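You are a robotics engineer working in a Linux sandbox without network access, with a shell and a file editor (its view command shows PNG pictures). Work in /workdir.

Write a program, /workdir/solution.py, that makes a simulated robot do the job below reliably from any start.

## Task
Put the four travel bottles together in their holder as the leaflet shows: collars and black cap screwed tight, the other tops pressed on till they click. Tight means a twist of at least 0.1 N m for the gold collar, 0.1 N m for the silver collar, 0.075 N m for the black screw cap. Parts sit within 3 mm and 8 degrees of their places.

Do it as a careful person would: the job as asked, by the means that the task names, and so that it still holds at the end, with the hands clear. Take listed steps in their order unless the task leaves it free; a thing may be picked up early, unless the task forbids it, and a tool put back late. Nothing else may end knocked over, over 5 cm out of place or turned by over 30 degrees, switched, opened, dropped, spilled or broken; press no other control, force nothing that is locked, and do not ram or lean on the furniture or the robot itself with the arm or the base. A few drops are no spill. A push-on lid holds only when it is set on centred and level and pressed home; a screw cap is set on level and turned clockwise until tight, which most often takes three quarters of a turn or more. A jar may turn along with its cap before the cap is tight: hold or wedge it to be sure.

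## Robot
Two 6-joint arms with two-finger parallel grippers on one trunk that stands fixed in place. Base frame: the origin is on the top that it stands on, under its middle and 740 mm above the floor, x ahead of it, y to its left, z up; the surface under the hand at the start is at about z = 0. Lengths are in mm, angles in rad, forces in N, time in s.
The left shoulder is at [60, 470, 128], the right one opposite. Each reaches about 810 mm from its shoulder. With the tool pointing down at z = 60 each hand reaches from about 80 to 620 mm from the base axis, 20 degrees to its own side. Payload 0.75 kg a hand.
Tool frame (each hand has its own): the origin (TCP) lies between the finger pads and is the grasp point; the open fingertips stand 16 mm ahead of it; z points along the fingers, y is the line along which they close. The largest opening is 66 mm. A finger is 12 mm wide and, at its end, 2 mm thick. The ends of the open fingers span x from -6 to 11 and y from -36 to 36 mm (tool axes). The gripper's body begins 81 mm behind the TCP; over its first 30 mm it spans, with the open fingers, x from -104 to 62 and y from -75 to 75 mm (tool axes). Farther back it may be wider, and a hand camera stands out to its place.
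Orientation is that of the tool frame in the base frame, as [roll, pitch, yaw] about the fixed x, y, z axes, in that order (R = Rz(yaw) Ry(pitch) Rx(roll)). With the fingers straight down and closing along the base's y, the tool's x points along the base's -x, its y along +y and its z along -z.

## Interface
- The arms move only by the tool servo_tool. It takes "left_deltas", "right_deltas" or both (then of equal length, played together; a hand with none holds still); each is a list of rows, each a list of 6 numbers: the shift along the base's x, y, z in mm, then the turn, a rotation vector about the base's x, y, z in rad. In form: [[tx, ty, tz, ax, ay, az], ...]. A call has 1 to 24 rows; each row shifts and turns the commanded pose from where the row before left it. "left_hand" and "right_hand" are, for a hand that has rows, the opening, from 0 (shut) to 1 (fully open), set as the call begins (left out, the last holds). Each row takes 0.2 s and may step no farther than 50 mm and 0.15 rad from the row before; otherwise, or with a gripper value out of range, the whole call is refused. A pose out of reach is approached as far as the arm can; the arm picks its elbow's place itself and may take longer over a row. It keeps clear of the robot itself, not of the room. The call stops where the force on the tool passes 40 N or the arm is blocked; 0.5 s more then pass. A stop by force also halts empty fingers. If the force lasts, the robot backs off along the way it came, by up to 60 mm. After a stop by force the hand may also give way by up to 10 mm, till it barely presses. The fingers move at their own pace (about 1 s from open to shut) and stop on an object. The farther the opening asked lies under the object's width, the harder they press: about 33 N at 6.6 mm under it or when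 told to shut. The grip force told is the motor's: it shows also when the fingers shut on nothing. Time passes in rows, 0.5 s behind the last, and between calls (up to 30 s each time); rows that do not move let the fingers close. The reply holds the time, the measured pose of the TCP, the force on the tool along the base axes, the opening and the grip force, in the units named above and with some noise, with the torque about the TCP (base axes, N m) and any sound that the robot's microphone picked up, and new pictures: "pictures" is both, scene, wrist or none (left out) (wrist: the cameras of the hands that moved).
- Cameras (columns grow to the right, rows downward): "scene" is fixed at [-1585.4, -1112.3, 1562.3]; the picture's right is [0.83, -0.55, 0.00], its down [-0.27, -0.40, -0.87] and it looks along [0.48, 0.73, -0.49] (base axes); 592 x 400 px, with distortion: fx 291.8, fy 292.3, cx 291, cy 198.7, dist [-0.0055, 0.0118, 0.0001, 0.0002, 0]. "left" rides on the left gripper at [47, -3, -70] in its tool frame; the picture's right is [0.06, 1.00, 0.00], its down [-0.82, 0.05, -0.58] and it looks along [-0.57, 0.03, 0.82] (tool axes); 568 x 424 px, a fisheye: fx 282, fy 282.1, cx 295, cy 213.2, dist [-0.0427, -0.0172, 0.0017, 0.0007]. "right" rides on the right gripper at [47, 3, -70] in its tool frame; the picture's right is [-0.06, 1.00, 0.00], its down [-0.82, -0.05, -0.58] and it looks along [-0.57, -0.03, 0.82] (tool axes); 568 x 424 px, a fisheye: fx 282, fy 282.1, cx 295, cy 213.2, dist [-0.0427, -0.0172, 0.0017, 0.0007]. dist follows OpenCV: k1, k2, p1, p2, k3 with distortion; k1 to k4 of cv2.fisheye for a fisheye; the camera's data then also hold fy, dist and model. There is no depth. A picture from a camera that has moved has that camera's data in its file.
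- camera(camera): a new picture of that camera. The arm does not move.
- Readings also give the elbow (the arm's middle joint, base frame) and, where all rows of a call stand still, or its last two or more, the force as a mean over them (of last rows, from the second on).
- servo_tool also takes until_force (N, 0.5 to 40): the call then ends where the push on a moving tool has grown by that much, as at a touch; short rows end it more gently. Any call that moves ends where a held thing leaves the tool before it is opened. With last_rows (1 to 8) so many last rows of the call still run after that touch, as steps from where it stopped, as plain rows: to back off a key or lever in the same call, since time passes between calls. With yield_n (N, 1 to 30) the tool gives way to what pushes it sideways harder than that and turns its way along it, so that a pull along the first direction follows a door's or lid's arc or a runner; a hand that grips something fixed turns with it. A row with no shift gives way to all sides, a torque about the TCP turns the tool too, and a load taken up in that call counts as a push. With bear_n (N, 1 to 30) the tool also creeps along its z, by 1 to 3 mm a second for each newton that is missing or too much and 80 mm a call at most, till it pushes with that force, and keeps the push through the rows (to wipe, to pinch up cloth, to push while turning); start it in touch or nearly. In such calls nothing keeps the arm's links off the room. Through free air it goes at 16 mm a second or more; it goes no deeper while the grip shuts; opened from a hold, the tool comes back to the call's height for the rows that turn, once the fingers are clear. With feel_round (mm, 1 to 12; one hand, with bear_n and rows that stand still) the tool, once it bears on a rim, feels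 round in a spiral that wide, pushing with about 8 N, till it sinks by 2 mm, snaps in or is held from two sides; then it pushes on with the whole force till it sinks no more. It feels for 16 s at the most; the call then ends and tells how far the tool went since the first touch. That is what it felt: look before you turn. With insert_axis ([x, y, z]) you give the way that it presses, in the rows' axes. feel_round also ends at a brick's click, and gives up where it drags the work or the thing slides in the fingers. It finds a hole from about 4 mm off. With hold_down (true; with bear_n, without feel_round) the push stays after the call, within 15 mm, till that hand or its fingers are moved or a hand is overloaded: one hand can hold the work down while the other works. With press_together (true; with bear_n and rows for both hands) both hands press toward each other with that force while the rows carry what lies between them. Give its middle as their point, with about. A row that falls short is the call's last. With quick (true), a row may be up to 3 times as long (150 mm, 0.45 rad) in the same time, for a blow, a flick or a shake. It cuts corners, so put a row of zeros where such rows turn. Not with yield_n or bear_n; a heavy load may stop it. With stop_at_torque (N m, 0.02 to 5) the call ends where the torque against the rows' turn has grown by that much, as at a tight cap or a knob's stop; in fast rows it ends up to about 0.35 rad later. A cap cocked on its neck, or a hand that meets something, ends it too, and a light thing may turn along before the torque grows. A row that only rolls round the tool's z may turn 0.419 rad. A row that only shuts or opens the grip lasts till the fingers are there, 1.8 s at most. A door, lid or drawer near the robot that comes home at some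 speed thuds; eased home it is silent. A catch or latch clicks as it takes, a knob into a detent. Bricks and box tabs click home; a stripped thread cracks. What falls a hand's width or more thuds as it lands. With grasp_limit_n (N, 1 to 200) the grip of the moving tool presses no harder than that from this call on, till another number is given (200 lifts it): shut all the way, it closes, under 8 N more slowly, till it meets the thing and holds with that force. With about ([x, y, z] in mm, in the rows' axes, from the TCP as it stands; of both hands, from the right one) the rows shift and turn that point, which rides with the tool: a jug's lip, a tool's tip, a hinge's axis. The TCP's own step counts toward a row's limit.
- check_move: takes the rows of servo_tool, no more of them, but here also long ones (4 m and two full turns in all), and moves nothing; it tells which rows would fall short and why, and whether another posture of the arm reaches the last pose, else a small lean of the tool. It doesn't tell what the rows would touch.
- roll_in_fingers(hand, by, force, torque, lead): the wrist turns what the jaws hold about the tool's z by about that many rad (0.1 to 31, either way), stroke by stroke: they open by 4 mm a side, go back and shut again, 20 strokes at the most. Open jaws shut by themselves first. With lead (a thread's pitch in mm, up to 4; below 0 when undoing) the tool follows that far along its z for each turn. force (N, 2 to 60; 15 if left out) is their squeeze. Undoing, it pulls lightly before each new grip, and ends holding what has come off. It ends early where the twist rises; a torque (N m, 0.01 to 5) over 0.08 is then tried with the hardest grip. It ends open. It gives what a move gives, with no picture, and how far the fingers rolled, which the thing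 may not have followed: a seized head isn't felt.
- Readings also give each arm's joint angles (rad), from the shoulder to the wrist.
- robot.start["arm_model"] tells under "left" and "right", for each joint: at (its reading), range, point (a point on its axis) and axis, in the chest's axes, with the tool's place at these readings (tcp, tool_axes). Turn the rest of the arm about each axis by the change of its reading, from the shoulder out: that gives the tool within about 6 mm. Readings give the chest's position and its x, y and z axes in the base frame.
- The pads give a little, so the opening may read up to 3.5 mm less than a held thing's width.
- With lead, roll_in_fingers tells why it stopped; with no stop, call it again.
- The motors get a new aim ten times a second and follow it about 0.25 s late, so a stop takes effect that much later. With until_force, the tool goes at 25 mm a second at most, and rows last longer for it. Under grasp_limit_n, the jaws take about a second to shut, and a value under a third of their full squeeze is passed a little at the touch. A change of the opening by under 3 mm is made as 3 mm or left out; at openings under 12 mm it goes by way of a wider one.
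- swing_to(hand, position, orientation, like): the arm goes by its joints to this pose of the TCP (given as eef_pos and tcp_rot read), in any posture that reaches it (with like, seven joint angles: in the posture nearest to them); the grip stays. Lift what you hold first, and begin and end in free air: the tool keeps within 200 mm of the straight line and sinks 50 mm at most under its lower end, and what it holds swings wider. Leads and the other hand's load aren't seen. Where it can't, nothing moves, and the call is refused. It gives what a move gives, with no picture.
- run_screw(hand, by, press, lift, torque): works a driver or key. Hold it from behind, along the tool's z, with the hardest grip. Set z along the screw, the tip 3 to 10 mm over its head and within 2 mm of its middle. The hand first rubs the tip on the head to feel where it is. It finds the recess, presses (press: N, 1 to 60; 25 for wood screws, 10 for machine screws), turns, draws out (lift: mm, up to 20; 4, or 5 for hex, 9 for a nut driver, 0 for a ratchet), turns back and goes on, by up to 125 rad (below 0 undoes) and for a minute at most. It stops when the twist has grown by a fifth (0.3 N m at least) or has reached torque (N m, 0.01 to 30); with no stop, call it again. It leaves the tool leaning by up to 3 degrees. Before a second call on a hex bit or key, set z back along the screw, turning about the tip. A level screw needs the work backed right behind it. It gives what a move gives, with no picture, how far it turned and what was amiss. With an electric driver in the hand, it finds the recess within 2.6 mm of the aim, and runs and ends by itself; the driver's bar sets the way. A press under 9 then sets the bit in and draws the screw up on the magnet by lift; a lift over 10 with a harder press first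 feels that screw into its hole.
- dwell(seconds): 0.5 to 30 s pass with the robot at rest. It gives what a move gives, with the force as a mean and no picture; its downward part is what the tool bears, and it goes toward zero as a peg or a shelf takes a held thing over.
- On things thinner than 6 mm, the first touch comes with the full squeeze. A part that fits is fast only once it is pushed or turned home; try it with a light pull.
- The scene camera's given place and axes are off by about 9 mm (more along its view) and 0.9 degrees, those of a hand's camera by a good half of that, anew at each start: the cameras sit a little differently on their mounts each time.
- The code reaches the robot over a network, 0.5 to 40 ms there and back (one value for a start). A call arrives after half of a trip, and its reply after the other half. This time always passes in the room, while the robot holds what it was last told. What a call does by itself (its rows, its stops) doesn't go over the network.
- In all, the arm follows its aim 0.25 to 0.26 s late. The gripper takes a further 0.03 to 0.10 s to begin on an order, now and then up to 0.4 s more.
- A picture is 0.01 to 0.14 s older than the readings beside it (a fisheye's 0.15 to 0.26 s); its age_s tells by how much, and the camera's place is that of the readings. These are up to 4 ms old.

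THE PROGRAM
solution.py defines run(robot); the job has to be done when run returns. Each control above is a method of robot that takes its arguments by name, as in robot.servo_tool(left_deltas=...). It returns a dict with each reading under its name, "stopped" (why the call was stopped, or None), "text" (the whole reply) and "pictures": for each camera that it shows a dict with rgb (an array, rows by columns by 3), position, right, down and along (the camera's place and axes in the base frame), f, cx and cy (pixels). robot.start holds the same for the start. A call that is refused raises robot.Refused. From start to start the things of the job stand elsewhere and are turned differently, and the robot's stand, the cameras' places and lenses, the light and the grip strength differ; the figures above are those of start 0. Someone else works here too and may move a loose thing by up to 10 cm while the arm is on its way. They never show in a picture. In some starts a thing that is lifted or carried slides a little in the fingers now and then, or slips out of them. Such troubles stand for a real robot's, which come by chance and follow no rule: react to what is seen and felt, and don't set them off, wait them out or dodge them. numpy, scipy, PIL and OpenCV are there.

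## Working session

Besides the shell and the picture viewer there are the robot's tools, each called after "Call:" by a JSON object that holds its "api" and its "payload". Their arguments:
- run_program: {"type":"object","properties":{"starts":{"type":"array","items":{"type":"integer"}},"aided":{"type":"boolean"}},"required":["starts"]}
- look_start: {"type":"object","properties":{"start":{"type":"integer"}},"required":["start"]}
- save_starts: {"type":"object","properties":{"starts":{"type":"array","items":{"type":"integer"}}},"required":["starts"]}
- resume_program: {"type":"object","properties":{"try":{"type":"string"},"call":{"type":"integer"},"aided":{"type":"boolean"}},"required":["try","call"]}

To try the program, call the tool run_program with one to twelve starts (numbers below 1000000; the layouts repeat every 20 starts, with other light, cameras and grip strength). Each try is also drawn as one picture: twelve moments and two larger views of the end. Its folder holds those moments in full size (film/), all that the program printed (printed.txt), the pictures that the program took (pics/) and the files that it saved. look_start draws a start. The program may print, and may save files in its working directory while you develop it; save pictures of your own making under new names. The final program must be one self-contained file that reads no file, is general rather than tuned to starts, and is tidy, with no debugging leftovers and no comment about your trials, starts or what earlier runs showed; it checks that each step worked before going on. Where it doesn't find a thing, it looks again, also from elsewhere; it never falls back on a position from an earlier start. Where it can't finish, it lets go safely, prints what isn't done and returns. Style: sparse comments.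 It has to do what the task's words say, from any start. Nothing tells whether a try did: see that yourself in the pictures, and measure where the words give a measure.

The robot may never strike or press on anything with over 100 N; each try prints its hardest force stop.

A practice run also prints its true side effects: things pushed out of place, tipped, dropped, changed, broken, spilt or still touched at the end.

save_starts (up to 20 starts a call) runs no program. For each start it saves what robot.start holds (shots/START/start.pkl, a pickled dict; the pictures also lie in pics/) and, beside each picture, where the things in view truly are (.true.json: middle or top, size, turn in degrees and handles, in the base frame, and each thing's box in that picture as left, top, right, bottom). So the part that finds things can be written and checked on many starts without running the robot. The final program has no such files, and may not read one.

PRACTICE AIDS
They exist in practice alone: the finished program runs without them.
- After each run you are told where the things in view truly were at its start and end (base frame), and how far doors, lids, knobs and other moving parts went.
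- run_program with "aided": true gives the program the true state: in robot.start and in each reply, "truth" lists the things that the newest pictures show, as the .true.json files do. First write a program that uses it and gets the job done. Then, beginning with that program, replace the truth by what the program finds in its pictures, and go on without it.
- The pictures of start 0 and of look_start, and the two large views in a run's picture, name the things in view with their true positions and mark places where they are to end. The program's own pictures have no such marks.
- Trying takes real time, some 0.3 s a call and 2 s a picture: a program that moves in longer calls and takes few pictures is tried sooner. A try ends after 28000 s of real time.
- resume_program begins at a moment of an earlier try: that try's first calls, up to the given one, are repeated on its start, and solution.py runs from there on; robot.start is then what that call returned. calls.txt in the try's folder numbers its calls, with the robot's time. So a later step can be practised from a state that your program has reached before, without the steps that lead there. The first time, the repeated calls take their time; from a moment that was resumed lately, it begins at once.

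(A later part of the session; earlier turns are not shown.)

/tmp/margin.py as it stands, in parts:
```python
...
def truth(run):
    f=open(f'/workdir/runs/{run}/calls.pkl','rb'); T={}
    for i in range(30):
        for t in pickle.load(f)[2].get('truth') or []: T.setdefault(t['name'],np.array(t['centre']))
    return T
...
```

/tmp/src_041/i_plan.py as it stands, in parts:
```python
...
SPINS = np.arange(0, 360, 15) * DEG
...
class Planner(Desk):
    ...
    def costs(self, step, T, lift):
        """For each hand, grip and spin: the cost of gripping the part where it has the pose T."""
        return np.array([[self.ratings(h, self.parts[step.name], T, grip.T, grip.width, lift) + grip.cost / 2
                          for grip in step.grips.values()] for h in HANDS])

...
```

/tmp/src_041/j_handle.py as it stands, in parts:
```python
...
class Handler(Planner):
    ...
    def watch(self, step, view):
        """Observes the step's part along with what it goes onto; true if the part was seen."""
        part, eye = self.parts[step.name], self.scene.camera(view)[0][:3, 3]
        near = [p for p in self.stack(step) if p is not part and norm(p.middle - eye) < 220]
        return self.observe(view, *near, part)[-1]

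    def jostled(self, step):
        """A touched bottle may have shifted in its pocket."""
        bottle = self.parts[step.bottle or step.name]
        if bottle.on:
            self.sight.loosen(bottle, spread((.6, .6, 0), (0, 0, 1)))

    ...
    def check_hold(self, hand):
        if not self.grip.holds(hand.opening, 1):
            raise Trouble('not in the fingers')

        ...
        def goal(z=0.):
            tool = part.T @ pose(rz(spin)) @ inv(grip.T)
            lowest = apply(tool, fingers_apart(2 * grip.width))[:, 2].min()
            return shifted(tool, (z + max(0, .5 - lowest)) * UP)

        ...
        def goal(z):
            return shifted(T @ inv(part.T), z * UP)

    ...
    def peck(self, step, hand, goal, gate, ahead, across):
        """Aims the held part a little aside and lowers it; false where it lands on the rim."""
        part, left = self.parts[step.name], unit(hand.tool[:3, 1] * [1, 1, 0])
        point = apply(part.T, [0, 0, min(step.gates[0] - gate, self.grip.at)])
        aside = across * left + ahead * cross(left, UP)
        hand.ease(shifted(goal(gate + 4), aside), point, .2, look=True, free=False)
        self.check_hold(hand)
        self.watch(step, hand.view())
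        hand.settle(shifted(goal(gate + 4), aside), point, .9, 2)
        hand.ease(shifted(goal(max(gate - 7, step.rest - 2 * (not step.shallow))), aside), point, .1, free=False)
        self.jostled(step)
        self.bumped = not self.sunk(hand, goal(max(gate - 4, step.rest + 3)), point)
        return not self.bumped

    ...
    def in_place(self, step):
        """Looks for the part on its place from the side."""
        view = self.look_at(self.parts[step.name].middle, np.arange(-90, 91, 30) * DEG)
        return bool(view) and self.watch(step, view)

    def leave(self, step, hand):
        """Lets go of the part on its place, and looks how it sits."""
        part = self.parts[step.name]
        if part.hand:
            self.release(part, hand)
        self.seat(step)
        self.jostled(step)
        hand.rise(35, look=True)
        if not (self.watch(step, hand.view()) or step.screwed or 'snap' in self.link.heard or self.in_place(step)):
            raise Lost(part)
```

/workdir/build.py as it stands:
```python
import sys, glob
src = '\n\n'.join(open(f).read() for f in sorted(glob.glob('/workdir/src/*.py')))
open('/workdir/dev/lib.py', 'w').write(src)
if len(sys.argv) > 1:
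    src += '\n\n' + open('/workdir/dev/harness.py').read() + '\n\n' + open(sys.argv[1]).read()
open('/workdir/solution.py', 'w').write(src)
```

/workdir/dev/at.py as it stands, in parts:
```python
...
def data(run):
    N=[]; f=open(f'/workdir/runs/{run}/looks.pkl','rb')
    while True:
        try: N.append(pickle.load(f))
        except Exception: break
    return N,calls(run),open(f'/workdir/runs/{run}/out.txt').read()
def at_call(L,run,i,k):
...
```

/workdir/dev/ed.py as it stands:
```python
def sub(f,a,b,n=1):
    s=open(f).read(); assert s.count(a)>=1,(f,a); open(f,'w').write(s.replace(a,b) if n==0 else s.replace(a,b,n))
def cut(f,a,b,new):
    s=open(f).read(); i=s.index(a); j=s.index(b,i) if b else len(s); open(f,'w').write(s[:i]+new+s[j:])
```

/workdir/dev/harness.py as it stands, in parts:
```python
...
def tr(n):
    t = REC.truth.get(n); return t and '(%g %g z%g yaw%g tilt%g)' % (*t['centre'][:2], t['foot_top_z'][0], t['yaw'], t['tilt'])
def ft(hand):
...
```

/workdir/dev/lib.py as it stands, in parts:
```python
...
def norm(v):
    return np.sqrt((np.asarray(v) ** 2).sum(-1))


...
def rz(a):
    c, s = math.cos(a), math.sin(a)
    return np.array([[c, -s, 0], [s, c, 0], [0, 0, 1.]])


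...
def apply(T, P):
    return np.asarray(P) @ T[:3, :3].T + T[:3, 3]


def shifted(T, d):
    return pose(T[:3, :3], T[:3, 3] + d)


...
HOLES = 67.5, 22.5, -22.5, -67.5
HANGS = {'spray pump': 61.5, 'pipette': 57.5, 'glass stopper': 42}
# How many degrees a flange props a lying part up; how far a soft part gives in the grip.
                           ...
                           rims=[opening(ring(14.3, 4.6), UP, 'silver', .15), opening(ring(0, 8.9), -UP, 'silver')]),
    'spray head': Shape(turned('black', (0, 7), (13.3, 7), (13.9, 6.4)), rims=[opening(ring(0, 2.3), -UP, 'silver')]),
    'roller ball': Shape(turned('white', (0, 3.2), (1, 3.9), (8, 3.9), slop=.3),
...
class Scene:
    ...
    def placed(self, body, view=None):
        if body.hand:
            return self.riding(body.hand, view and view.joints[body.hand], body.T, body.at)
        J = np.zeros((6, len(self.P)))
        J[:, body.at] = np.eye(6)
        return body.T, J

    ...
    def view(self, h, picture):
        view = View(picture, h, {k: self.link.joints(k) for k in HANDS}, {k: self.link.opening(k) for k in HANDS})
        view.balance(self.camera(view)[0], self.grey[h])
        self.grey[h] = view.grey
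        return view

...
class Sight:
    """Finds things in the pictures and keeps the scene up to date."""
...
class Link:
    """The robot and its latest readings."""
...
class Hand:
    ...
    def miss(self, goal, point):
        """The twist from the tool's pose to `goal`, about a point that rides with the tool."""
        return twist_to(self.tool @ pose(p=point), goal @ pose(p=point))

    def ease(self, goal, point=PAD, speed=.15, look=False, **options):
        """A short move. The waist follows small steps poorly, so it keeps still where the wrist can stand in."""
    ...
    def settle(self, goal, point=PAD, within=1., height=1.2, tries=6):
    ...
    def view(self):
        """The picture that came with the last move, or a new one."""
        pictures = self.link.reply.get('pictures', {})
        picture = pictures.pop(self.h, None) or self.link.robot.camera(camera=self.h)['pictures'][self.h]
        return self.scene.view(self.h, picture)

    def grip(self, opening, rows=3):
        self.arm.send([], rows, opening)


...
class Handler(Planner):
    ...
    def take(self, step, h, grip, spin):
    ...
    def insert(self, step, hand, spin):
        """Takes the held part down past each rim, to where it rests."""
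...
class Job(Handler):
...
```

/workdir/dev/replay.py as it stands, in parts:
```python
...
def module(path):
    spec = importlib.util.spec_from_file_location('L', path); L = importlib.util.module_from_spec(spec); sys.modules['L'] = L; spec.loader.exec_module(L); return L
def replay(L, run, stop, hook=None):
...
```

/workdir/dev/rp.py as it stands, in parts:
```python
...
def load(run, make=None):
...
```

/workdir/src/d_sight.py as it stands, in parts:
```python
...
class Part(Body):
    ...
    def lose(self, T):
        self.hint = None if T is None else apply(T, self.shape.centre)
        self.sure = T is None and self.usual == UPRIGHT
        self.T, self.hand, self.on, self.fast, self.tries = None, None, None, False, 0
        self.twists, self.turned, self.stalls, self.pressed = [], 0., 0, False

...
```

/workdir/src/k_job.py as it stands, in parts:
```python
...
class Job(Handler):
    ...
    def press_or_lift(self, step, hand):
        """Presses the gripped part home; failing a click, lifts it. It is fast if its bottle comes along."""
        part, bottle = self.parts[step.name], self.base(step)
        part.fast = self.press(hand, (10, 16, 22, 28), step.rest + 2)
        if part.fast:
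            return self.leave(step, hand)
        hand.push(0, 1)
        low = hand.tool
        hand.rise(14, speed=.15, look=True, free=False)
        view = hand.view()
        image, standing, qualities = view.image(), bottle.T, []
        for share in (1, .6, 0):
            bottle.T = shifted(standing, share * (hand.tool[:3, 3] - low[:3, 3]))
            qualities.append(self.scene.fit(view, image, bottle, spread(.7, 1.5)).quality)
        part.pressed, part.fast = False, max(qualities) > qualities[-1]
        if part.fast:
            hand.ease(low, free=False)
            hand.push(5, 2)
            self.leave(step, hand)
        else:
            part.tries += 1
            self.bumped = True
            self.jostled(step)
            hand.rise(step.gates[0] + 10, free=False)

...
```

```bash
cd /workdir; python build.py dev/m_job.py; cat > /tmp/h1.py <<'E'
import sys; sys.path.insert(0,'/workdir/dev')
from at import *
import os
L=module('/workdir/dev/lib.py')
for d in sorted(glob.glob('/workdir/runs/03[89]*')+glob.glob('/workdir/runs/04*')):
    run=os.path.basename(d)
    try: N,C,t=data(run)
    except Exception: continue
    m=re.search(r'spray head take[^\n]*\n(?:[^\n]*(?:peck|TEXT|in hand|unseen)[^\n]*\n)*\[(\d+) \d+s\] +press (\w+)',t)
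    if not m: continue
    e=int(m.group(1)); i=max(n[0] for n in N if n[0]<e); s=''
    for j in range(i,e+1):
        job=at_call(L,run,j,11); hd,pu=job.parts['spray head'],job.parts['spray pump']; T={x['name']:x for x in C[j][2].get('truth') or []}
        if 'spray head' not in T or 'spray pump' not in T: continue
        tool=job.hands[hd.hand].tool; R=np.array([-tool[:2,0],tool[:2,1]])
        b=job.scene.placed(hd)[0][:3,3]-L.apply(pu.T,[0,0,85.3]); tr=np.subtract(T['spray head']['centre'],T['spray pump']['centre'])
        z=T['spray head']['foot_top_z'][0]
        if j==i or z<=106:
            s+=' | b%s t%s z%d tilt%d'%(np.r_[R@b[:2],b[2]].round(1),(R@tr[:2]).round(1),z,T['spray head']['tilt'])
            if j>i: break
    print(run,m.group(2),e-j,s)
E
python /tmp/h1.py
```

```text
038_start256 True 3  | b[0.2 0.3 4.1] t[0.9 0.5] z109 tilt0 | b[0.  0.3 0. ] t[0. 0.] z106 tilt1
038_start261 True 4  | b[0.4 0.  4.8] t[0.7 0.7] z110 tilt0 | b[ 1.4 -0.3  0.8] t[0.7 0.7] z106 tilt0
038_start262 True 3  | b[-0.6 -0.2  4.3] t[0. 0.] z109 tilt0 | b[-0.4 -0.2 -0.6] t[0. 0.] z105 tilt0
038_start263 False 5  | b[ 0.8 -0.8  3.4] t[ 1.7 -1. ] z108 tilt1 | b[ 1.   1.5 -0. ] t[0.5 0.9] z105 tilt1
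038_start264 True 4  | b[-0.4  0.5  3.8] t[0.  1.4] z109 tilt0 | b[0.5 0.4 0.3] t[0.7 0.7] z106 tilt0
038_start265 False 1  | b[-0.7  1.   5.3] t[-1.8  0.8] z111 tilt179 | b[ 0.2 -0.   0.1] t[-0.7 -0.7] z106 tilt179
038_start266 True 3  | b[0.1 0.3 7.1] t[1. 0.] z111 tilt0 | b[ 0.3 -0.2 -0.1] t[ 1. -1.] z105 tilt1
038_start268 True 4  | b[0.7 0.2 4.8] t[ 0.9 -0.5] z110 tilt0 | b[ 0.6 -0.4  0.6] t[0. 0.] z106 tilt0
038_start269 True 3  | b[-1.1  0.2  4.8] t[-0.7  0.7] z110 tilt0 | b[-0.1  0.5  0.1] t[0. 0.] z106 tilt0
039_start260 False 7  | b[-0.1  0.4  3.7] t[ 2.2 -0.1] z105 tilt90 | b[0.9 0.  3.1] t[1.4 0.4] z104 tilt89
039_start270 False 1  | b[-0.4  0.3  5. ] t[-0.6  0.3] z111 tilt4 | b[-0.  -0.4 -0.2] t[-0.6  0.2] z105 tilt5
039_start272 True 3  | b[-0.4  0.4  6.8] t[0. 0.] z112 tilt0 | b[-0.4  0.4 -1. ] t[0. 0.] z104 tilt0
039_start274 True 1  | b[-0.3 -0.   5.2] t[-0.7 -0.4] z111 tilt0 | b[0.2 0.3 0.5] t[0. 0.] z106 tilt1
039_start277 False 1  | b[ 0.2 -0.   6.4] t[-0.8 -0.4] z112 tilt0 | b[-1.3 -0.6  1.2] t[-1.4  0.1] z106 tilt2
040_start276 True 3  | b[0.1 0.5 6.5] t[-0.5  0.9] z111 tilt0 | b[-0.3  0.1 -0.8] t[0. 0.] z104 tilt0
040_start278 True 3  | b[ 0.6 -0.9 11.6] t[ 1.2 -0.7] z116 tilt0 | b[0.1 0.1 0.6] t[0. 0.] z106 tilt0
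040_start279 True 3  | b[-0.2  0.3  4.1] t[0. 0.] z109 tilt0 | b[0.  0.2 0.6] t[0. 0.] z105 tilt0
040_start281 True 3  | b[-0.6  0.1  4. ] t[-0.7  0.7] z108 tilt0 | b[-0.3  0.1 -0.4] t[0. 0.] z105 tilt0
040_start282 True 4  | b[-0.8  0.4  4.5] t[-0.9  0.5] z109 tilt0 | b[0.6 0.3 1.6] t[0. 0.] z105 tilt0
040_start283 True 3  | b[ 0.6 -0.3  3.4] t[ 0.9 -0.5] z109 tilt0 | b[ 0.5 -0.3  0.2] t[0. 0.] z106 tilt1
040_start284 True 4  | b[-0.3  0.1  3.9] t[0.7 0.7] z109 tilt1 | b[ 0.3 -0.  -0.4] t[0. 0.] z105 tilt1
040_start286 True 4  | b[ 0.1 -0.4  4.8] t[0. 0.] z110 tilt0 | b[ 0.1 -0.3 -0.8] t[0. 0.] z105 tilt0
040_start287 True 3  | b[-0.2  0.1  3.9] t[-0.9  0.5] z109 tilt0 | b[0.3 0.2 0.1] t[0. 0.] z106 tilt0
040_start288 True 4  | b[-0.1  0.5  5.1] t[1.4 0.4] z110 tilt0 | b[0.4 0.5 0.6] t[0. 0.] z105 tilt1
040_start289 True 3  | b[0.6 0.5 5.4] t[0.5 0.9] z110 tilt1 | b[-0.   0.5  0.8] t[0.5 0.9] z105 tilt1
041_start285 True 3  | b[-0.   0.8  4.5] t[1.4 0.4] z109 tilt1 | b[0.3 0.8 0.6] t[0. 0.] z105 tilt1
041_start290 True 5  | b[-1.3 -0.3  3.3] t[-0.5 -0.9] z109 tilt0 | b[ 1.1 -0.8  0.6] t[ 0.9 -0.5] z105 tilt1
041_start291 True 3  | b[ 0.3 -0.   4.5] t[0. 0.] z109 tilt0 | b[ 0.4 -0.4  0.2] t[0. 0.] z105 tilt0
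041_start293 True 3  | b[-0.2 -0.1  3.9] t[0. 0.] z110 tilt1 | b[ 0.6 -0.1 -0.3] t[0. 0.] z105 tilt1
041_start294 True 4  | b[-1.  -0.2  4. ] t[-0.7  0.7] z109 tilt0 | b[-0.2  0.1  0.8] t[0. 0.] z106 tilt1
041_start295 True 3  | b[-1.  -0.   4.5] t[-0.9  0.5] z110 tilt0 | b[ 0.5 -0.  -0.4] t[-0.9  0.5] z105 tilt0
041_start297 True 3  | b[-0.3 -0.6  3.6] t[-0.5 -0.9] z108 tilt0 | b[-0.4 -0.   0.3] t[0. 0.] z105 tilt1
041_start298 False 5  | b[0.7 1.5 6.2] t[1.7 1.5] z111 tilt0 | b[1.4 0.  0.9] t[ 2.2 -0.4] z106 tilt0
041_start299 True 3  | b[-0.   0.   3.7] t[ 0.9 -0.5] z109 tilt0 | b[ 0.8 -0.5  0.4] t[ 0.9 -0.5] z106 tilt1
041_start300 True 3  | b[ 1.  -0.6  4.8] t[ 0.3 -1. ] z110 tilt0 | b[-0.3 -0.2  0.5] t[0. 0.] z106 tilt0
```

```bash
cd /workdir; sed -n '/^class Place/,$p' src/i_plan.py; cat dev/m_head.py | head -50; sed -n '/class Arm/,$p' src/e_arm.py | sed -n '/def run/,$p'
```

```text
class Place:
    """A pose to put a part in, the cost of each grasp there, and the cost of the rest of the way.

    squared: the part fits there only in quarter turns about its axis.
    """

    def __init__(self, T, lift, costs, onward, squared=False):
        self.T, self.lift, self.costs, self.onward = T, lift, costs, onward
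        self.turns = SKEW if squared else np.zeros(len(SPINS))


class Planner(Desk):
    due = None

    def base(self, step):
        return self.parts[step.bottle] if step.bottle else self.sight.holder

    def target(self, step):
        if step.bottle:
            bottle, mate = self.base(step).T, self.parts[step.onto]
            aside = apply(inv(bottle) @ mate.T, [0, 0, mate.height])[:2] if mate.on else (0, 0)
            return bottle @ pose(p=(*aside, step.seat))
        return self.base(step).T @ pose(p=(0, POCKETS[step.name][0], step.seat))

    def lift(self, part):
        """How far the part has to rise to come free."""
        return max(30, part.on.T[2, 3] + part.on.shape.high[2] - part.T[2, 3] + 10 if part.on else 0)

    def rating(self, h, part, tool, width, lift):
        """The cost of working at this tool pose; infinite where it is out of reach or too tight."""
        if tool[2, 2] > -.4 or abs(tool[2, 1]) > .45 or slack(ik(h, tool)) < -.03:
            return np.inf
        gap = self.room.gap(tool, width + 8, [part], floor=6, limit=10)
        postures = [self.scene.joints_for(h, shifted(tool, z * UP)) for z in (0, lift)] if gap > -1 else [None]
        if min(map(slack, postures)) < .04 or self.room.arm_gap(h, postures[0]) < 10:
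            return np.inf
        tilt = math.acos(min(1, -tool[2, 2]))
        tightness = 4 * ramp(gap, 7, 0) ** 2 + 8 * ramp(gap, 1, -1)
        posture = max(map(strain, postures)) + self.hands[h].qualms(postures[1])
        return posture + tightness + 6 * tool[2, 1] ** 2 + .5 * tilt + .6 * tilt ** 2

    def ratings(self, h, part, T, hold, width, lift):
        tools = T @ np.array([pose(rz(spin)) for spin in SPINS]) @ inv(hold)
        return np.array([self.rating(h, part, tool, width, lift) for tool in tools])

    def costs(self, step, T, lift):
        """For each hand, grip and spin: the cost of gripping the part where it has the pose T."""
        return np.array([[self.ratings(h, self.parts[step.name], T, grip.T, grip.width, lift) + grip.cost / 2
                          for grip in step.grips.values()] for h in HANDS])

    def free_spots(self, part):
        grid = np.stack(np.meshgrid(np.arange(120, 480, 15), np.arange(-400, 401, 15), 15), -1).reshape(-1, 3)
        room = distance_to(grid, self.room.shapes([part]), 80)
        return [grid[np.argmin(norm(grid[:, :2] - area) + 12 * (80 - room)), :2] for area in STAGING_AREAS]

    def places(self, step):
        """The part's own place, if its step is due; then poses on the table from which it could be taken afresh."""
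        part, own = self.parts[step.name], None
        if step is self.due:
            target, lift = self.target(step), step.gates[0] + 20
            slants = [[step.slant_cost(grip.T)] for grip in step.grips.values()]
            own = Place(target, lift, self.costs(step, target, lift) + slants, 0., part.square)
            yield own
        stances = [(UPRIGHT, 0, 0)] if part.height < 3.45 * part.foot else []
        stances += itertools.product([LYING], range(0, 360, 45), (0, 45)[:1 + part.square])
        spots = self.free_spots(part)
        for spot, (stance, yaw, roll) in itertools.product(spots, stances):
            T = part.resting(stance, spot, yaw * DEG, roll * DEG)
            costs = self.costs(step, T, 30)
            onward = min((costs.min(2) + own.costs.min(2)).min(), 30) if own else 0
            toppled = stance == LYING and part.usual == UPRIGHT
            yield Place(T, 30, costs, 2.5 + onward + 4 * toppled + 2 * (roll > 0), part.square and toppled)
        for spot in spots if part.hand else ():
            yield Place(part.grounded(self.scene.placed(part)[0][:3, :3], spot), 30, None, 60.)

    def plan(self, step):
        """The hand, grip and spin to take the part with; None if there is no way."""
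        part, best = self.parts[step.name], (np.inf,)
        start = self.costs(step, part.T, self.lift(part) + 3)
        start[HANDS.index(OTHER[self.active])] += .3
        for place in self.places(step):
            turns = [np.roll(place.turns, k) for k in range(len(SPINS))]
            total = start[..., None] + place.costs[..., None, :] + turns + place.onward
            best = min(best, (total.min(), *np.unravel_index(total.argmin(), total.shape)))
            if best[0] < 5.5 or np.isinf(start.min()):
                break
        if np.isfinite(best[0]):
            return HANDS[best[1]], list(step.grips.values())[best[2]], SPINS[best[3]]

    def destination(self, step, width, reluctance):
        """Where to put the held part, given how it lies in the fingers: the place and the spin about its axis."""
        part, best = self.parts[step.name], (np.inf, None, None)
        for place in self.places(step):
            total = self.ratings(part.hand, part, place.T, part.T, width, place.lift) + place.turns
            total += place.onward or reluctance
            if total.min() < best[0]:
                best = total.min(), place, SPINS[total.argmin()]
            if best[0] < 5.5:
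                break
        if np.isinf(best[0]):
            raise Trouble('nowhere to put it')
        return best[1:]

    def approach(self, step, grips, wound=False):
        """The hand, grip and spin for a part on its place, by the first grip that will do; if asked, wound back."""
        part = self.parts[step.name]
        for grip in grips:
            costs = np.array([self.ratings(h, part, part.T, grip.T, grip.width, 22) + .3 * (h != self.active)
                              for h in HANDS])
            if np.isfinite(costs.min()):
                i, k = np.unravel_index(costs.argmin(), costs.shape)
                h = HANDS[i]
                if wound:
                    k = min(np.nonzero(np.isfinite(costs[i]))[0], key=lambda n: SIDE[h] * self.scene.joints_for(
                        h, part.T @ pose(rz(SPINS[n])) @ inv(grip.T))[5])
                return h, grip, SPINS[k]
        raise Trouble('no way to grip it')
def wrap(cls, name, before=None, after=None):
    f = getattr(cls, name)
    def g(s, *a, **k):
        if before: before(s, *a)
        r = f(s, *a, **k)
        if after: after(s, r, *a)
        return r
    setattr(cls, name, g)
wrap(Sight, 'find', before=lambda s, p, *a: setattr(p, 'score', 0.))
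wrap(Sight, 'try_poses', after=lambda s, r, p, *a: setattr(p, 'score', max(getattr(p, 'score', 0), r[0])))
def key(step, g): return [k for k, v in step.grips.items() if v is g][0]
def est(d, p):
    T = d.scene.placed(p)[0]; return '[%.0f %.0f z%.0f tilt%.0f]' % (*apply(T, p.shape.centre)[:2], T[2, 3], np.degrees(np.arccos(np.clip(T[2, 2], -1, 1))))
def a_observe(d, r, view, *focus):
    note(d.scene, view, ','.join(p.name for p in focus))
    if focus and not all(r): log('    unseen', [p.name for p, k in zip(focus, r) if not k], [tr(p.name) for p, k in zip(focus, r) if not k])
    for p in focus:
        if p.hand:
            w = p.T[:3, 3] + d.grip.at * p.T[:3, 2] - (d.grip.T[:3, 3] + d.grip.at * d.grip.T[:3, 2]); a = np.degrees(norm(cross(p.T[:3, 2], d.grip.T[:3, 2])))
            t = REC.truth.get(p.name); T = d.scene.placed(p)[0]; e = np.degrees(np.arccos(np.clip(T[2, 2], -1, 1)))
            if norm(w) > 2.5 or a > 4 or t and abs(e - t['tilt']) > 3.5: log('    in hand off', w.round(1), '%.0fdeg' % a, est(d, p), tr(p.name))
def a_peck(d, r, step, hand, goal, gate, ahead, across):
    m = hand.miss(goal(0), PAD)
    if not r: log('   peck', gate, (ahead, across), 'z %.1f' % -m[2], ft(hand), tr(step.name), tr(step.bottle))
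def a_leave(d, r, step, hand):
    p = d.parts[step.name]; log('  left', 'FAST' if p.fast else '', apply(inv(d.target(step)), p.T[:3, 3]).round(1), tr(step.name), tr(step.bottle))
def a_stroke(d, r, step, hand):
    tw = d.parts[step.name].twists; log('  stroke', r, len(tw), '%.1frad' % d.parts[step.name].turned, 'med %.2f' % np.median(tw), 'max %.2f' % max(tw[:-2] or [0]), np.array(tw[-5:]), ft(hand))
wrap(Job, 'observe', after=a_observe); wrap(Job, 'peck', after=a_peck); wrap(Job, 'leave', after=a_leave); wrap(Job, 'stroke', after=a_stroke)
wrap(Job, 'take', before=lambda d, st, h, g, sp: log(st.name, 'take', h, key(st, g), est(d, d.parts[st.name]), tr(st.name)))
wrap(Job, 'set_down', after=lambda d, r, p, hand, T: log('  set down', est(d, p), tr(p.name)))
wrap(Job, 'press', after=lambda d, r, hand, *a: log('  press', r, ft(hand)))
wrap(Job, 'recover', before=lambda d, t: log('TROUBLE', repr(t), ft(d.hands[d.active])))
wrap(Job, 'seek', after=lambda d, r, p, *a: log('  found' if r else '  NOT found', p.name, '%.2f' % p.score, r and est(d, p), tr(p.name)))
def a_again(d, r):
    log('restock', ['%s %s' % (n, tr(n)) for n, p in d.parts.items() if p.T is None or n in REC.truth and norm(p.middle - REC.truth[n]['centre']) > 16], est(d, d.parts[d.due.name]) if d.parts[d.due.name].T is not None else None, '%.2f' % d.parts[d.due.name].score, tr(d.due.name))
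wrap(Job, 'take_stock_again', after=a_again)
wrap(Sight, 'is_there', after=lambda s, r, p, *a: r or log('  STALE', p.name, p.middle.round(), tr(p.name)))
wrap(Job, 'check_end', before=lambda d, p: log('  end?', p.T[:2, 2]), after=lambda d, r, p: log('  end:', p.T[:2, 2]))
wrap(Job, 'click', before=lambda d, st: log(st.name, 'click', est(d, d.parts[st.name]), tr(st.name)))
wrap(Job, 'straighten', before=lambda d, st: log(st.name, 'straighten', est(d, d.base(st)), tr(st.bottle)))
_fit = Scene.fit
def fit(s, view, image, body, noise=0.):
    r = _fit(s, view, image, body, noise)
    if _sys._getframe(1).f_code.co_name == 'press_or_lift': log('   along? %.2f %d' % (r.quality, r.count), tr(body.name))
    return r
Scene.fit = fit
wrap(Job, 'tug', after=lambda d, r, st: log(st.name, 'tug', d.parts[st.name].fast, tr(st.name), tr(st.bottle)))
def a_stock(d, r):
    log('stock', d.sight.holder.T[:2, 3].round(), d.sight.leaflet.T is not None, ' '.join('%.0f' % (100 * p.score) for p in d.parts.values()))
    def run(self, postures, speed, **options):
        return self.follow(self.paced_along(postures, speed), **options)
```

```bash
cd /workdir; python - <<'E'
import sys; sys.path.insert(0,'dev')
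from ed import *
cut('src/j_handle.py','''        hand.ease(shifted(goal(gate + 4), aside), point, .2, look=True''','''        self.jostled(step)
        self.bumped = not''','''        depth = max(gate - 7, step.rest - 2 * (not step.shallow))
        for _ in range(6 if step.shallow else 1):
            hand.ease(shifted(goal(gate + 4), aside), point, .2, look=True, free=False)
            self.check_hold(hand)
            self.watch(step, hand.view())
            hand.settle(shifted(goal(gate + 4), aside), point, .9, 2)
            hand.ease(shifted(goal(depth), aside), point, .1, free=False)
            if norm(hand.miss(shifted(goal(depth), aside), point)[:2]) < .8:
                break
''')
sub('src/d_sight.py',"self.twists, self.turned, self.stalls, self.pressed = [], 0., 0, False","self.twists, self.turned, self.stalls, self.pressed, self.pinched = [], 0., 0, False, np.zeros(3)")
sub('src/k_job.py','''        """Presses the gripped part home; failing a click, lifts it. It is fast if its bottle comes along."""
''','''        """Presses the gripped part home; failing a click, lifts it to see whether its bottle comes along.

        It may hold only because it is jammed aslant, so it has to do so again after a crosswise grip has righted it.
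        """
''')
sub('src/k_job.py','''        part.pressed, part.fast = False, max(qualities) > qualities[-1]
        if part.fast:
''','''        holds = max(qualities) > qualities[-1]
        part.pressed, part.fast, part.pinched = holds, holds and part.pinched.any(), holds * low[:3, 1]
        if holds:
''')
sub('src/j_handle.py','''        if not (self.watch(step, hand.view()) or step.screwed or 'snap' in self.link.heard or self.in_place(step)):
''','''        attached = step.screwed or part.pinched.any() or 'snap' in self.link.heard
        if not (self.watch(step, hand.view()) or attached or self.in_place(step)):
''')
sub('src/i_plan.py','''            if np.isfinite(costs.min()):
''','''            costs += [8 * (part.pinched @ part.T[:3, :3] @ rz(spin) @ grip.T[1, :3]) ** 2 for spin in SPINS]
            if np.isfinite(costs.min()):
''')
E
diff dev/m_head.py dev/m_job.py; tail -25 dev/m_job.py; cat build.py
```

```text
16c16
<     if focus and not all(r): log('    unseen', [p.name for p, k in zip(focus, r) if not k], [tr(p.name) for p, k in zip(focus, r) if not k])
---
>     if focus and not r[-1]: log('    unseen', focus[-1].name, tr(focus[-1].name))
39c39
< wrap(Job, 'check_end', before=lambda d, p: log('  end?', p.T[:2, 2]), after=lambda d, r, p: log('  end:', p.T[:2, 2]))
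---
> wrap(Job, 'check_end', before=lambda d, p: log('  end?', p.T[:3, 2]), after=lambda d, r, p: log('  end:', p.T[:3, 2]))
62,83d61
< MODE = {256: '', 260: 'miss', 261: 'miss', 263: 'deaf', 264: 'flip', 265: 'drop', 267: 'drop'}.get(START, '')
< STEPS[:] = [s for s in STEPS if s.name in ('spray bottle', 'dropper bottle', 'spray pump', 'gold collar', 'spray head', 'blue cap')]
< DONE = []
< _peck = Job.peck
< def peck(d, step, hand, goal, gate, ahead, across):
<     if step.shallow and not DONE and MODE in ('miss', 'drop'):
<         DONE.append(1); log('INJECT', MODE); ahead, across = {260: (4, 0), 261: (0, 5), 265: (0, 0), 267: (0, 0)}[START]
<         if MODE == 'drop':
<             hand.move(shifted(goal(gate + 10), np.array([0, -24, 0.]))); hand.move(shifted(goal(gate - 15), np.array([0, -30, 0.])), free=False); hand.grip(22); hand.rise(30); hand.grip(0, 5); d.check_hold(hand)
<     return _peck(d, step, hand, goal, gate, ahead, across)
< Job.peck = peck
< _call = Link.call
< def call(s, c, **k):
<     r = _call(s, c, **k)
<     if MODE == 'deaf' and DONE == ['deaf']: s.heard = ''
<     return r
< Link.call = call
< def before(d, st):
<     p = d.parts[st.name]
<     if st.shallow and MODE == 'flip': p.T = p.flipped; p.strayed = True; log('INJECT flip')
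<     if MODE == 'deaf': DONE[:] = ['deaf'] * st.shallow
< wrap(Job, 'carry_out', before=before)
wrap(Sight, 'is_there', after=lambda s, r, p, *a: r or log('  STALE', p.name, p.middle.round(), tr(p.name)))
wrap(Job, 'check_end', before=lambda d, p: log('  end?', p.T[:3, 2]), after=lambda d, r, p: log('  end:', p.T[:3, 2]))
wrap(Job, 'click', before=lambda d, st: log(st.name, 'click', est(d, d.parts[st.name]), tr(st.name)))
wrap(Job, 'straighten', before=lambda d, st: log(st.name, 'straighten', est(d, d.base(st)), tr(st.bottle)))
_fit = Scene.fit
def fit(s, view, image, body, noise=0.):
    r = _fit(s, view, image, body, noise)
    if _sys._getframe(1).f_code.co_name == 'press_or_lift': log('   along? %.2f %d' % (r.quality, r.count), tr(body.name))
    return r
Scene.fit = fit
wrap(Job, 'tug', after=lambda d, r, st: log(st.name, 'tug', d.parts[st.name].fast, tr(st.name), tr(st.bottle)))
def a_stock(d, r):
    log('stock', d.sight.holder.T[:2, 3].round(), d.sight.leaflet.T is not None, ' '.join('%.0f' % (100 * p.score) for p in d.parts.values()))
    for n, p in d.parts.items():
        if p.T is None or n in REC.truth and norm(p.middle - REC.truth[n]['centre']) > 20: log('BAD STOCK', n, tr(n))
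wrap(Job, 'take_stock', after=a_stock)
wrap(Job, 'carry_out', after=lambda d, r, st: st is STEPS[-1] and log('ALL DONE'))
_co = Job.carry_out
def co(d, st):
    try: return _co(d, st)
    except Exception: log('FAILED', st.name); _tb.print_exc(file=_sys.stdout); raise
Job.carry_out = co
import os as _os
START = int(_os.getcwd().split('start')[-1]) if 'start' in _os.getcwd() else -1
run = harness(run)
import sys, glob
src = '\n\n'.join(open(f).read() for f in sorted(glob.glob('/workdir/src/*.py')))
open('/workdir/dev/lib.py', 'w').write(src)
if len(sys.argv) > 1:
    src += '\n\n' + open('/workdir/dev/harness.py').read() + '\n\n' + open(sys.argv[1]).read()
open('/workdir/solution.py', 'w').write(src)
```

```bash
cd /workdir; python build.py dev/m_job.py; cat > /tmp/s1.py <<'E'
import sys; sys.path.insert(0,'/workdir/dev')
from replay import *
import glob, os
L=module('/workdir/dev/lib.py')
runs={}
for pat in sys.argv[2].split(','):
    for d in sorted(glob.glob('/workdir/runs/'+pat)): runs[d.split('start')[1]]=os.path.basename(d)
S={}; Q={}; tp=L.Sight.try_poses; tb=L.Sight.track_best; ts=L.Job.take_stock; truth={}; c0=L.Link.call
def try_poses(s,p,*a): r=tp(s,p,*a); S[p.name]=max(S.get(p.name,0),r[0]); return r
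def track_best(s,b,v,st): r=tb(s,b,v,st); Q.setdefault(b.name,[]).append(round(float(r),2)); return r
def take_stock(j): ts(j); raise Done
def call(s,c,**k):
    r=c0(s,c,**k); truth.update({t['name']:t for t in r.get('truth') or []}); return r
L.Sight.try_poses=try_poses; L.Sight.track_best=track_best; L.Job.take_stock=take_stock; L.Job.seek=lambda *a:False; L.Link.call=call
for run in sorted(runs.values())[int(sys.argv[1])::2]:
    S.clear(); Q.clear(); truth.clear(); job=replay(L,run,60)
    E={n:(p.middle-truth[n]['centre'])[:2] for n,p in job.parts.items() if p.T is not None and n in truth}
    m=np.median(list(E.values()),0) if E else 0
    print(run,*Q.values(),' '.join('%.0f'%(100*S.get(n,0)) for n in job.parts),'| seek',*[n for n,p in job.parts.items() if p.T is None],*['BAD '+n for n in E if L.norm(E[n]-m)>16],'' if job.sight.leaflet.T is not None else 'NOLEAF',flush=True)
E
export OMP_NUM_THREADS=1; for i in 0 1; do python /tmp/s1.py $i '03[789]*,04*' > /tmp/s1_$i.txt 2>&1 & done; wait; sort /tmp/s1_?.txt | cut -c1-150
```

```text
037_start228 [0.94, 0.95] [0.77] 93 75 90 94 94 93 93 95 88 93 90 90 92 90 | seek 
037_start240 [0.95, 0.95] [0.76] 94 94 90 93 87 66 93 89 86 93 84 90 91 90 | seek gold collar 
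037_start243 [0.95, 0.94] [0.84] 94 91 94 90 94 93 88 95 91 94 83 90 88 89 | seek 
037_start246 [0.95, 0.97] [0.83] 94 71 86 94 86 88 91 91 88 92 88 84 90 91 | seek 
037_start247 [0.95, 0.96] [0.83] 95 95 95 90 93 90 88 87 92 73 85 86 91 90 | seek 
037_start248 [0.96, 0.96] [0.85] 95 84 87 94 94 93 94 95 90 93 87 83 89 90 | seek 
037_start250 [0.96, 0.95] [0.87] 96 95 91 87 89 92 89 93 92 94 84 91 90 89 | seek 
037_start252 [0.95, 0.96] [0.88] 92 94 89 94 92 91 92 95 85 95 87 89 90 90 | seek 
037_start254 [0.96, 0.96] [0.82] 95 94 92 92 92 90 86 93 91 94 86 87 83 91 | seek 
037_start258 [0.95, 0.96] [0.89] 95 94 91 87 92 93 92 94 91 77 86 89 89 91 | seek 
037_start259 [0.95, 0.96] [0.87] 95 94 92 89 91 92 89 95 87 83 84 82 90 92 | seek 
038_start256 [0.95, 0.97] [0.84] 95 94 93 95 92 92 91 91 91 83 85 91 90 87 | seek 
038_start261 [0.95, 0.94] [0.85] 95 95 94 92 90 92 92 93 85 59 81 87 88 91 | seek spray head 
038_start262 [0.94, 0.97] [0.85] 93 95 93 94 88 91 94 93 89 86 82 86 90 92 | seek 
038_start263 [0.94, 0.94] [0.82] 94 88 93 87 94 90 88 95 89 94 80 85 89 87 | seek 
038_start264 [0.96, 0.94] [0.86] 95 95 94 94 91 93 89 94 89 94 86 92 90 90 | seek 
038_start265 [0.95, 0.96] [0.84] 95 93 91 95 93 92 95 94 93 73 84 88 89 92 | seek 
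038_start266 [0.95, 0.96] [0.85] 95 88 90 95 93 92 91 90 94 91 88 78 88 83 | seek 
038_start267 [0.95, 0.95] [0.84] 95 95 75 91 92 70 88 86 91 75 85 84 91 93 | seek 
038_start268 [0.93, 0.95] [0.86] 94 83 90 94 94 91 94 95 89 93 86 89 89 90 | seek 
038_start269 [0.94, 0.94] [0.87] 94 95 93 95 91 92 94 95 91 80 86 88 88 90 | seek 
039_start260 [0.95, 0.96] [0.73] 95 92 90 94 93 72 94 92 92 94 88 92 90 91 | seek 
039_start270 [0.95, 0.96] [0.75] 95 95 83 88 88 92 89 90 84 94 83 90 91 91 | seek 
039_start271 [0.95, 0.96] [0.86] 95 89 92 95 95 93 92 95 88 94 87 88 88 90 | seek 
039_start272 [0.92, 0.95] [0.87] 91 95 89 95 93 92 91 94 88 95 85 84 87 89 | seek 
039_start273 [0.95, 0.94] [0.89] 94 93 89 95 82 91 82 94 85 75 81 87 92 88 | seek 
039_start274 [0.95, 0.96] [0.84] 94 94 93 93 93 92 87 94 92 94 84 87 90 87 | seek 
039_start275 [0.95, 0.96] [0.87] 94 94 92 89 95 92 94 93 89 94 85 89 90 88 | seek 
039_start277 [0.95, 0.96] [0.88] 95 94 91 95 86 93 84 86 88 94 84 88 90 91 | seek 
040_start276 [0.94, 0.97] [0.85] 95 94 92 94 92 93 92 91 90 92 87 84 89 90 | seek 
040_start278 [0.95, 0.98] [0.9] 96 94 92 81 93 91 93 94 92 90 87 90 91 92 | seek 
040_start279 [0.95, 0.97] [0.87] 95 94 92 90 91 92 88 95 88 79 82 88 90 91 | seek 
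040_start281 [0.95, 0.96] [0.89] 94 95 93 94 92 93 95 94 92 93 86 91 89 92 | seek 
040_start282 [0.94, 0.96] [0.88] 94 95 94 95 88 91 94 94 93 87 84 87 88 90 | seek 
040_start283 [0.96, 0.93] [0.83] 94 91 94 89 94 93 88 95 92 94 82 86 90 89 | seek 
040_start284 [0.95, 0.94] [0.85] 95 96 94 95 91 92 92 94 87 94 87 90 90 92 | seek 
040_start286 [0.96, 0.96] [0.85] 95 74 89 94 94 92 92 91 91 94 87 91 91 92 | seek 
040_start287 [0.95, 0.97] [0.85] 95 95 77 88 92 93 83 85 93 75 86 86 89 92 | seek 
040_start288 [0.94, 0.95] [0.87] 93 91 89 94 94 91 94 95 93 78 87 87 88 87 | seek 
040_start289 [0.96, 0.95] [0.85] 94 95 94 95 92 84 94 94 86 77 84 89 90 89 | seek 
041_start285 [0.94, 0.94] [0.86] 95 92 91 95 95 93 94 95 93 73 87 91 90 91 | seek 
041_start290 [0.94, 0.94] [0.85] 96 95 92 89 83 92 88 92 93 94 85 89 88 90 | seek 
041_start291 [0.95, 0.95] [0.82] 95 87 91 93 94 90 91 95 86 94 87 89 90 92 | seek 
041_start292 [0.89, 0.95] [0.89] 92 95 92 95 91 92 91 95 90 95 82 85 90 89 | seek 
041_start293 [0.92, 0.94] [0.89] 95 95 87 95 88 90 82 93 90 76 87 87 89 94 | seek 
041_start294 [0.96, 0.97] [0.83] 95 94 92 93 93 92 87 94 93 95 90 87 89 90 | seek 
041_start295 [0.96, 0.94] [0.85] 93 94 92 94 94 89 94 92 86 94 86 87 89 90 | seek 
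041_start296 [0.95, 0.97] [0.86] 93 94 92 93 92 92 91 92 91 94 87 89 91 87 | seek 
041_start297 [0.96, 0.95] [0.88] 96 93 93 94 86 93 82 86 89 95 85 89 90 92 | seek 
041_start298 [0.96, 0.95] [0.8] 95 95 92 85 91 90 92 94 90 93 85 89 92 92 | seek 
041_start299 [0.96, 0.96] [0.9] 95 95 92 87 91 91 91 94 89 77 86 88 91 92 | seek 
041_start300 [0.93, 0.95] [0.88] 95 93 93 93 92 70 95 93 88 93 85 87 90 89 | seek gold collar 
diverged at 1
diverged at 1
diverged at 1
diverged at 1
diverged at 1
diverged at 1
diverged at 1
diverged at 1
diverged at 1
diverged at 1
diverged at 1
```

```bash
cd /workdir; rm -rf /tmp/src_042; cp -r src /tmp/src_042; python - <<'E'
import pickle
O=pickle.load(open('/tmp/cam0.pkl','rb'))+pickle.load(open('/tmp/cam1.pkl','rb'))
print([(o['st'],o['h'][0],int(o['grey'].max())) for o in sorted(O,key=lambda o:-o['grey'].max())[:20]])
E
cd /tmp/w/start260 && python -c "
import sys; sys.path.insert(0,'/workdir/dev')
from replay import *; replay(module('/workdir/solution.py'),'038_start260',45)"; tail -3 out.txt | cut -c1-200
```

```text
[(457, 'l', 241), (457, 'r', 234), (463, 'l', 234), (592, 'l', 231), (598, 'l', 231), (558, 'l', 229), (500, 'l', 225), (433, 'l', 223), (497, 'r', 219), (550, 'r', 217), (408, 'l', 215), (531, 'l', 215), (563, 'l', 213), (582, 'r', 212), (553, 'r', 210), (515, 'r', 208), (567, 'r', 208), (538, 'r', 205), (503, 'l', 205), (426, 'r', 204)]
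diverged at 27
[42 112s]   left  [-0.2 -0.8 -0. ] (290 9 z8 yaw180 tilt0) None
[42 112s] dropper bottle take right 0 [233 16 z-0 tilt0] (235 13 z0 yaw124 tilt0)
```

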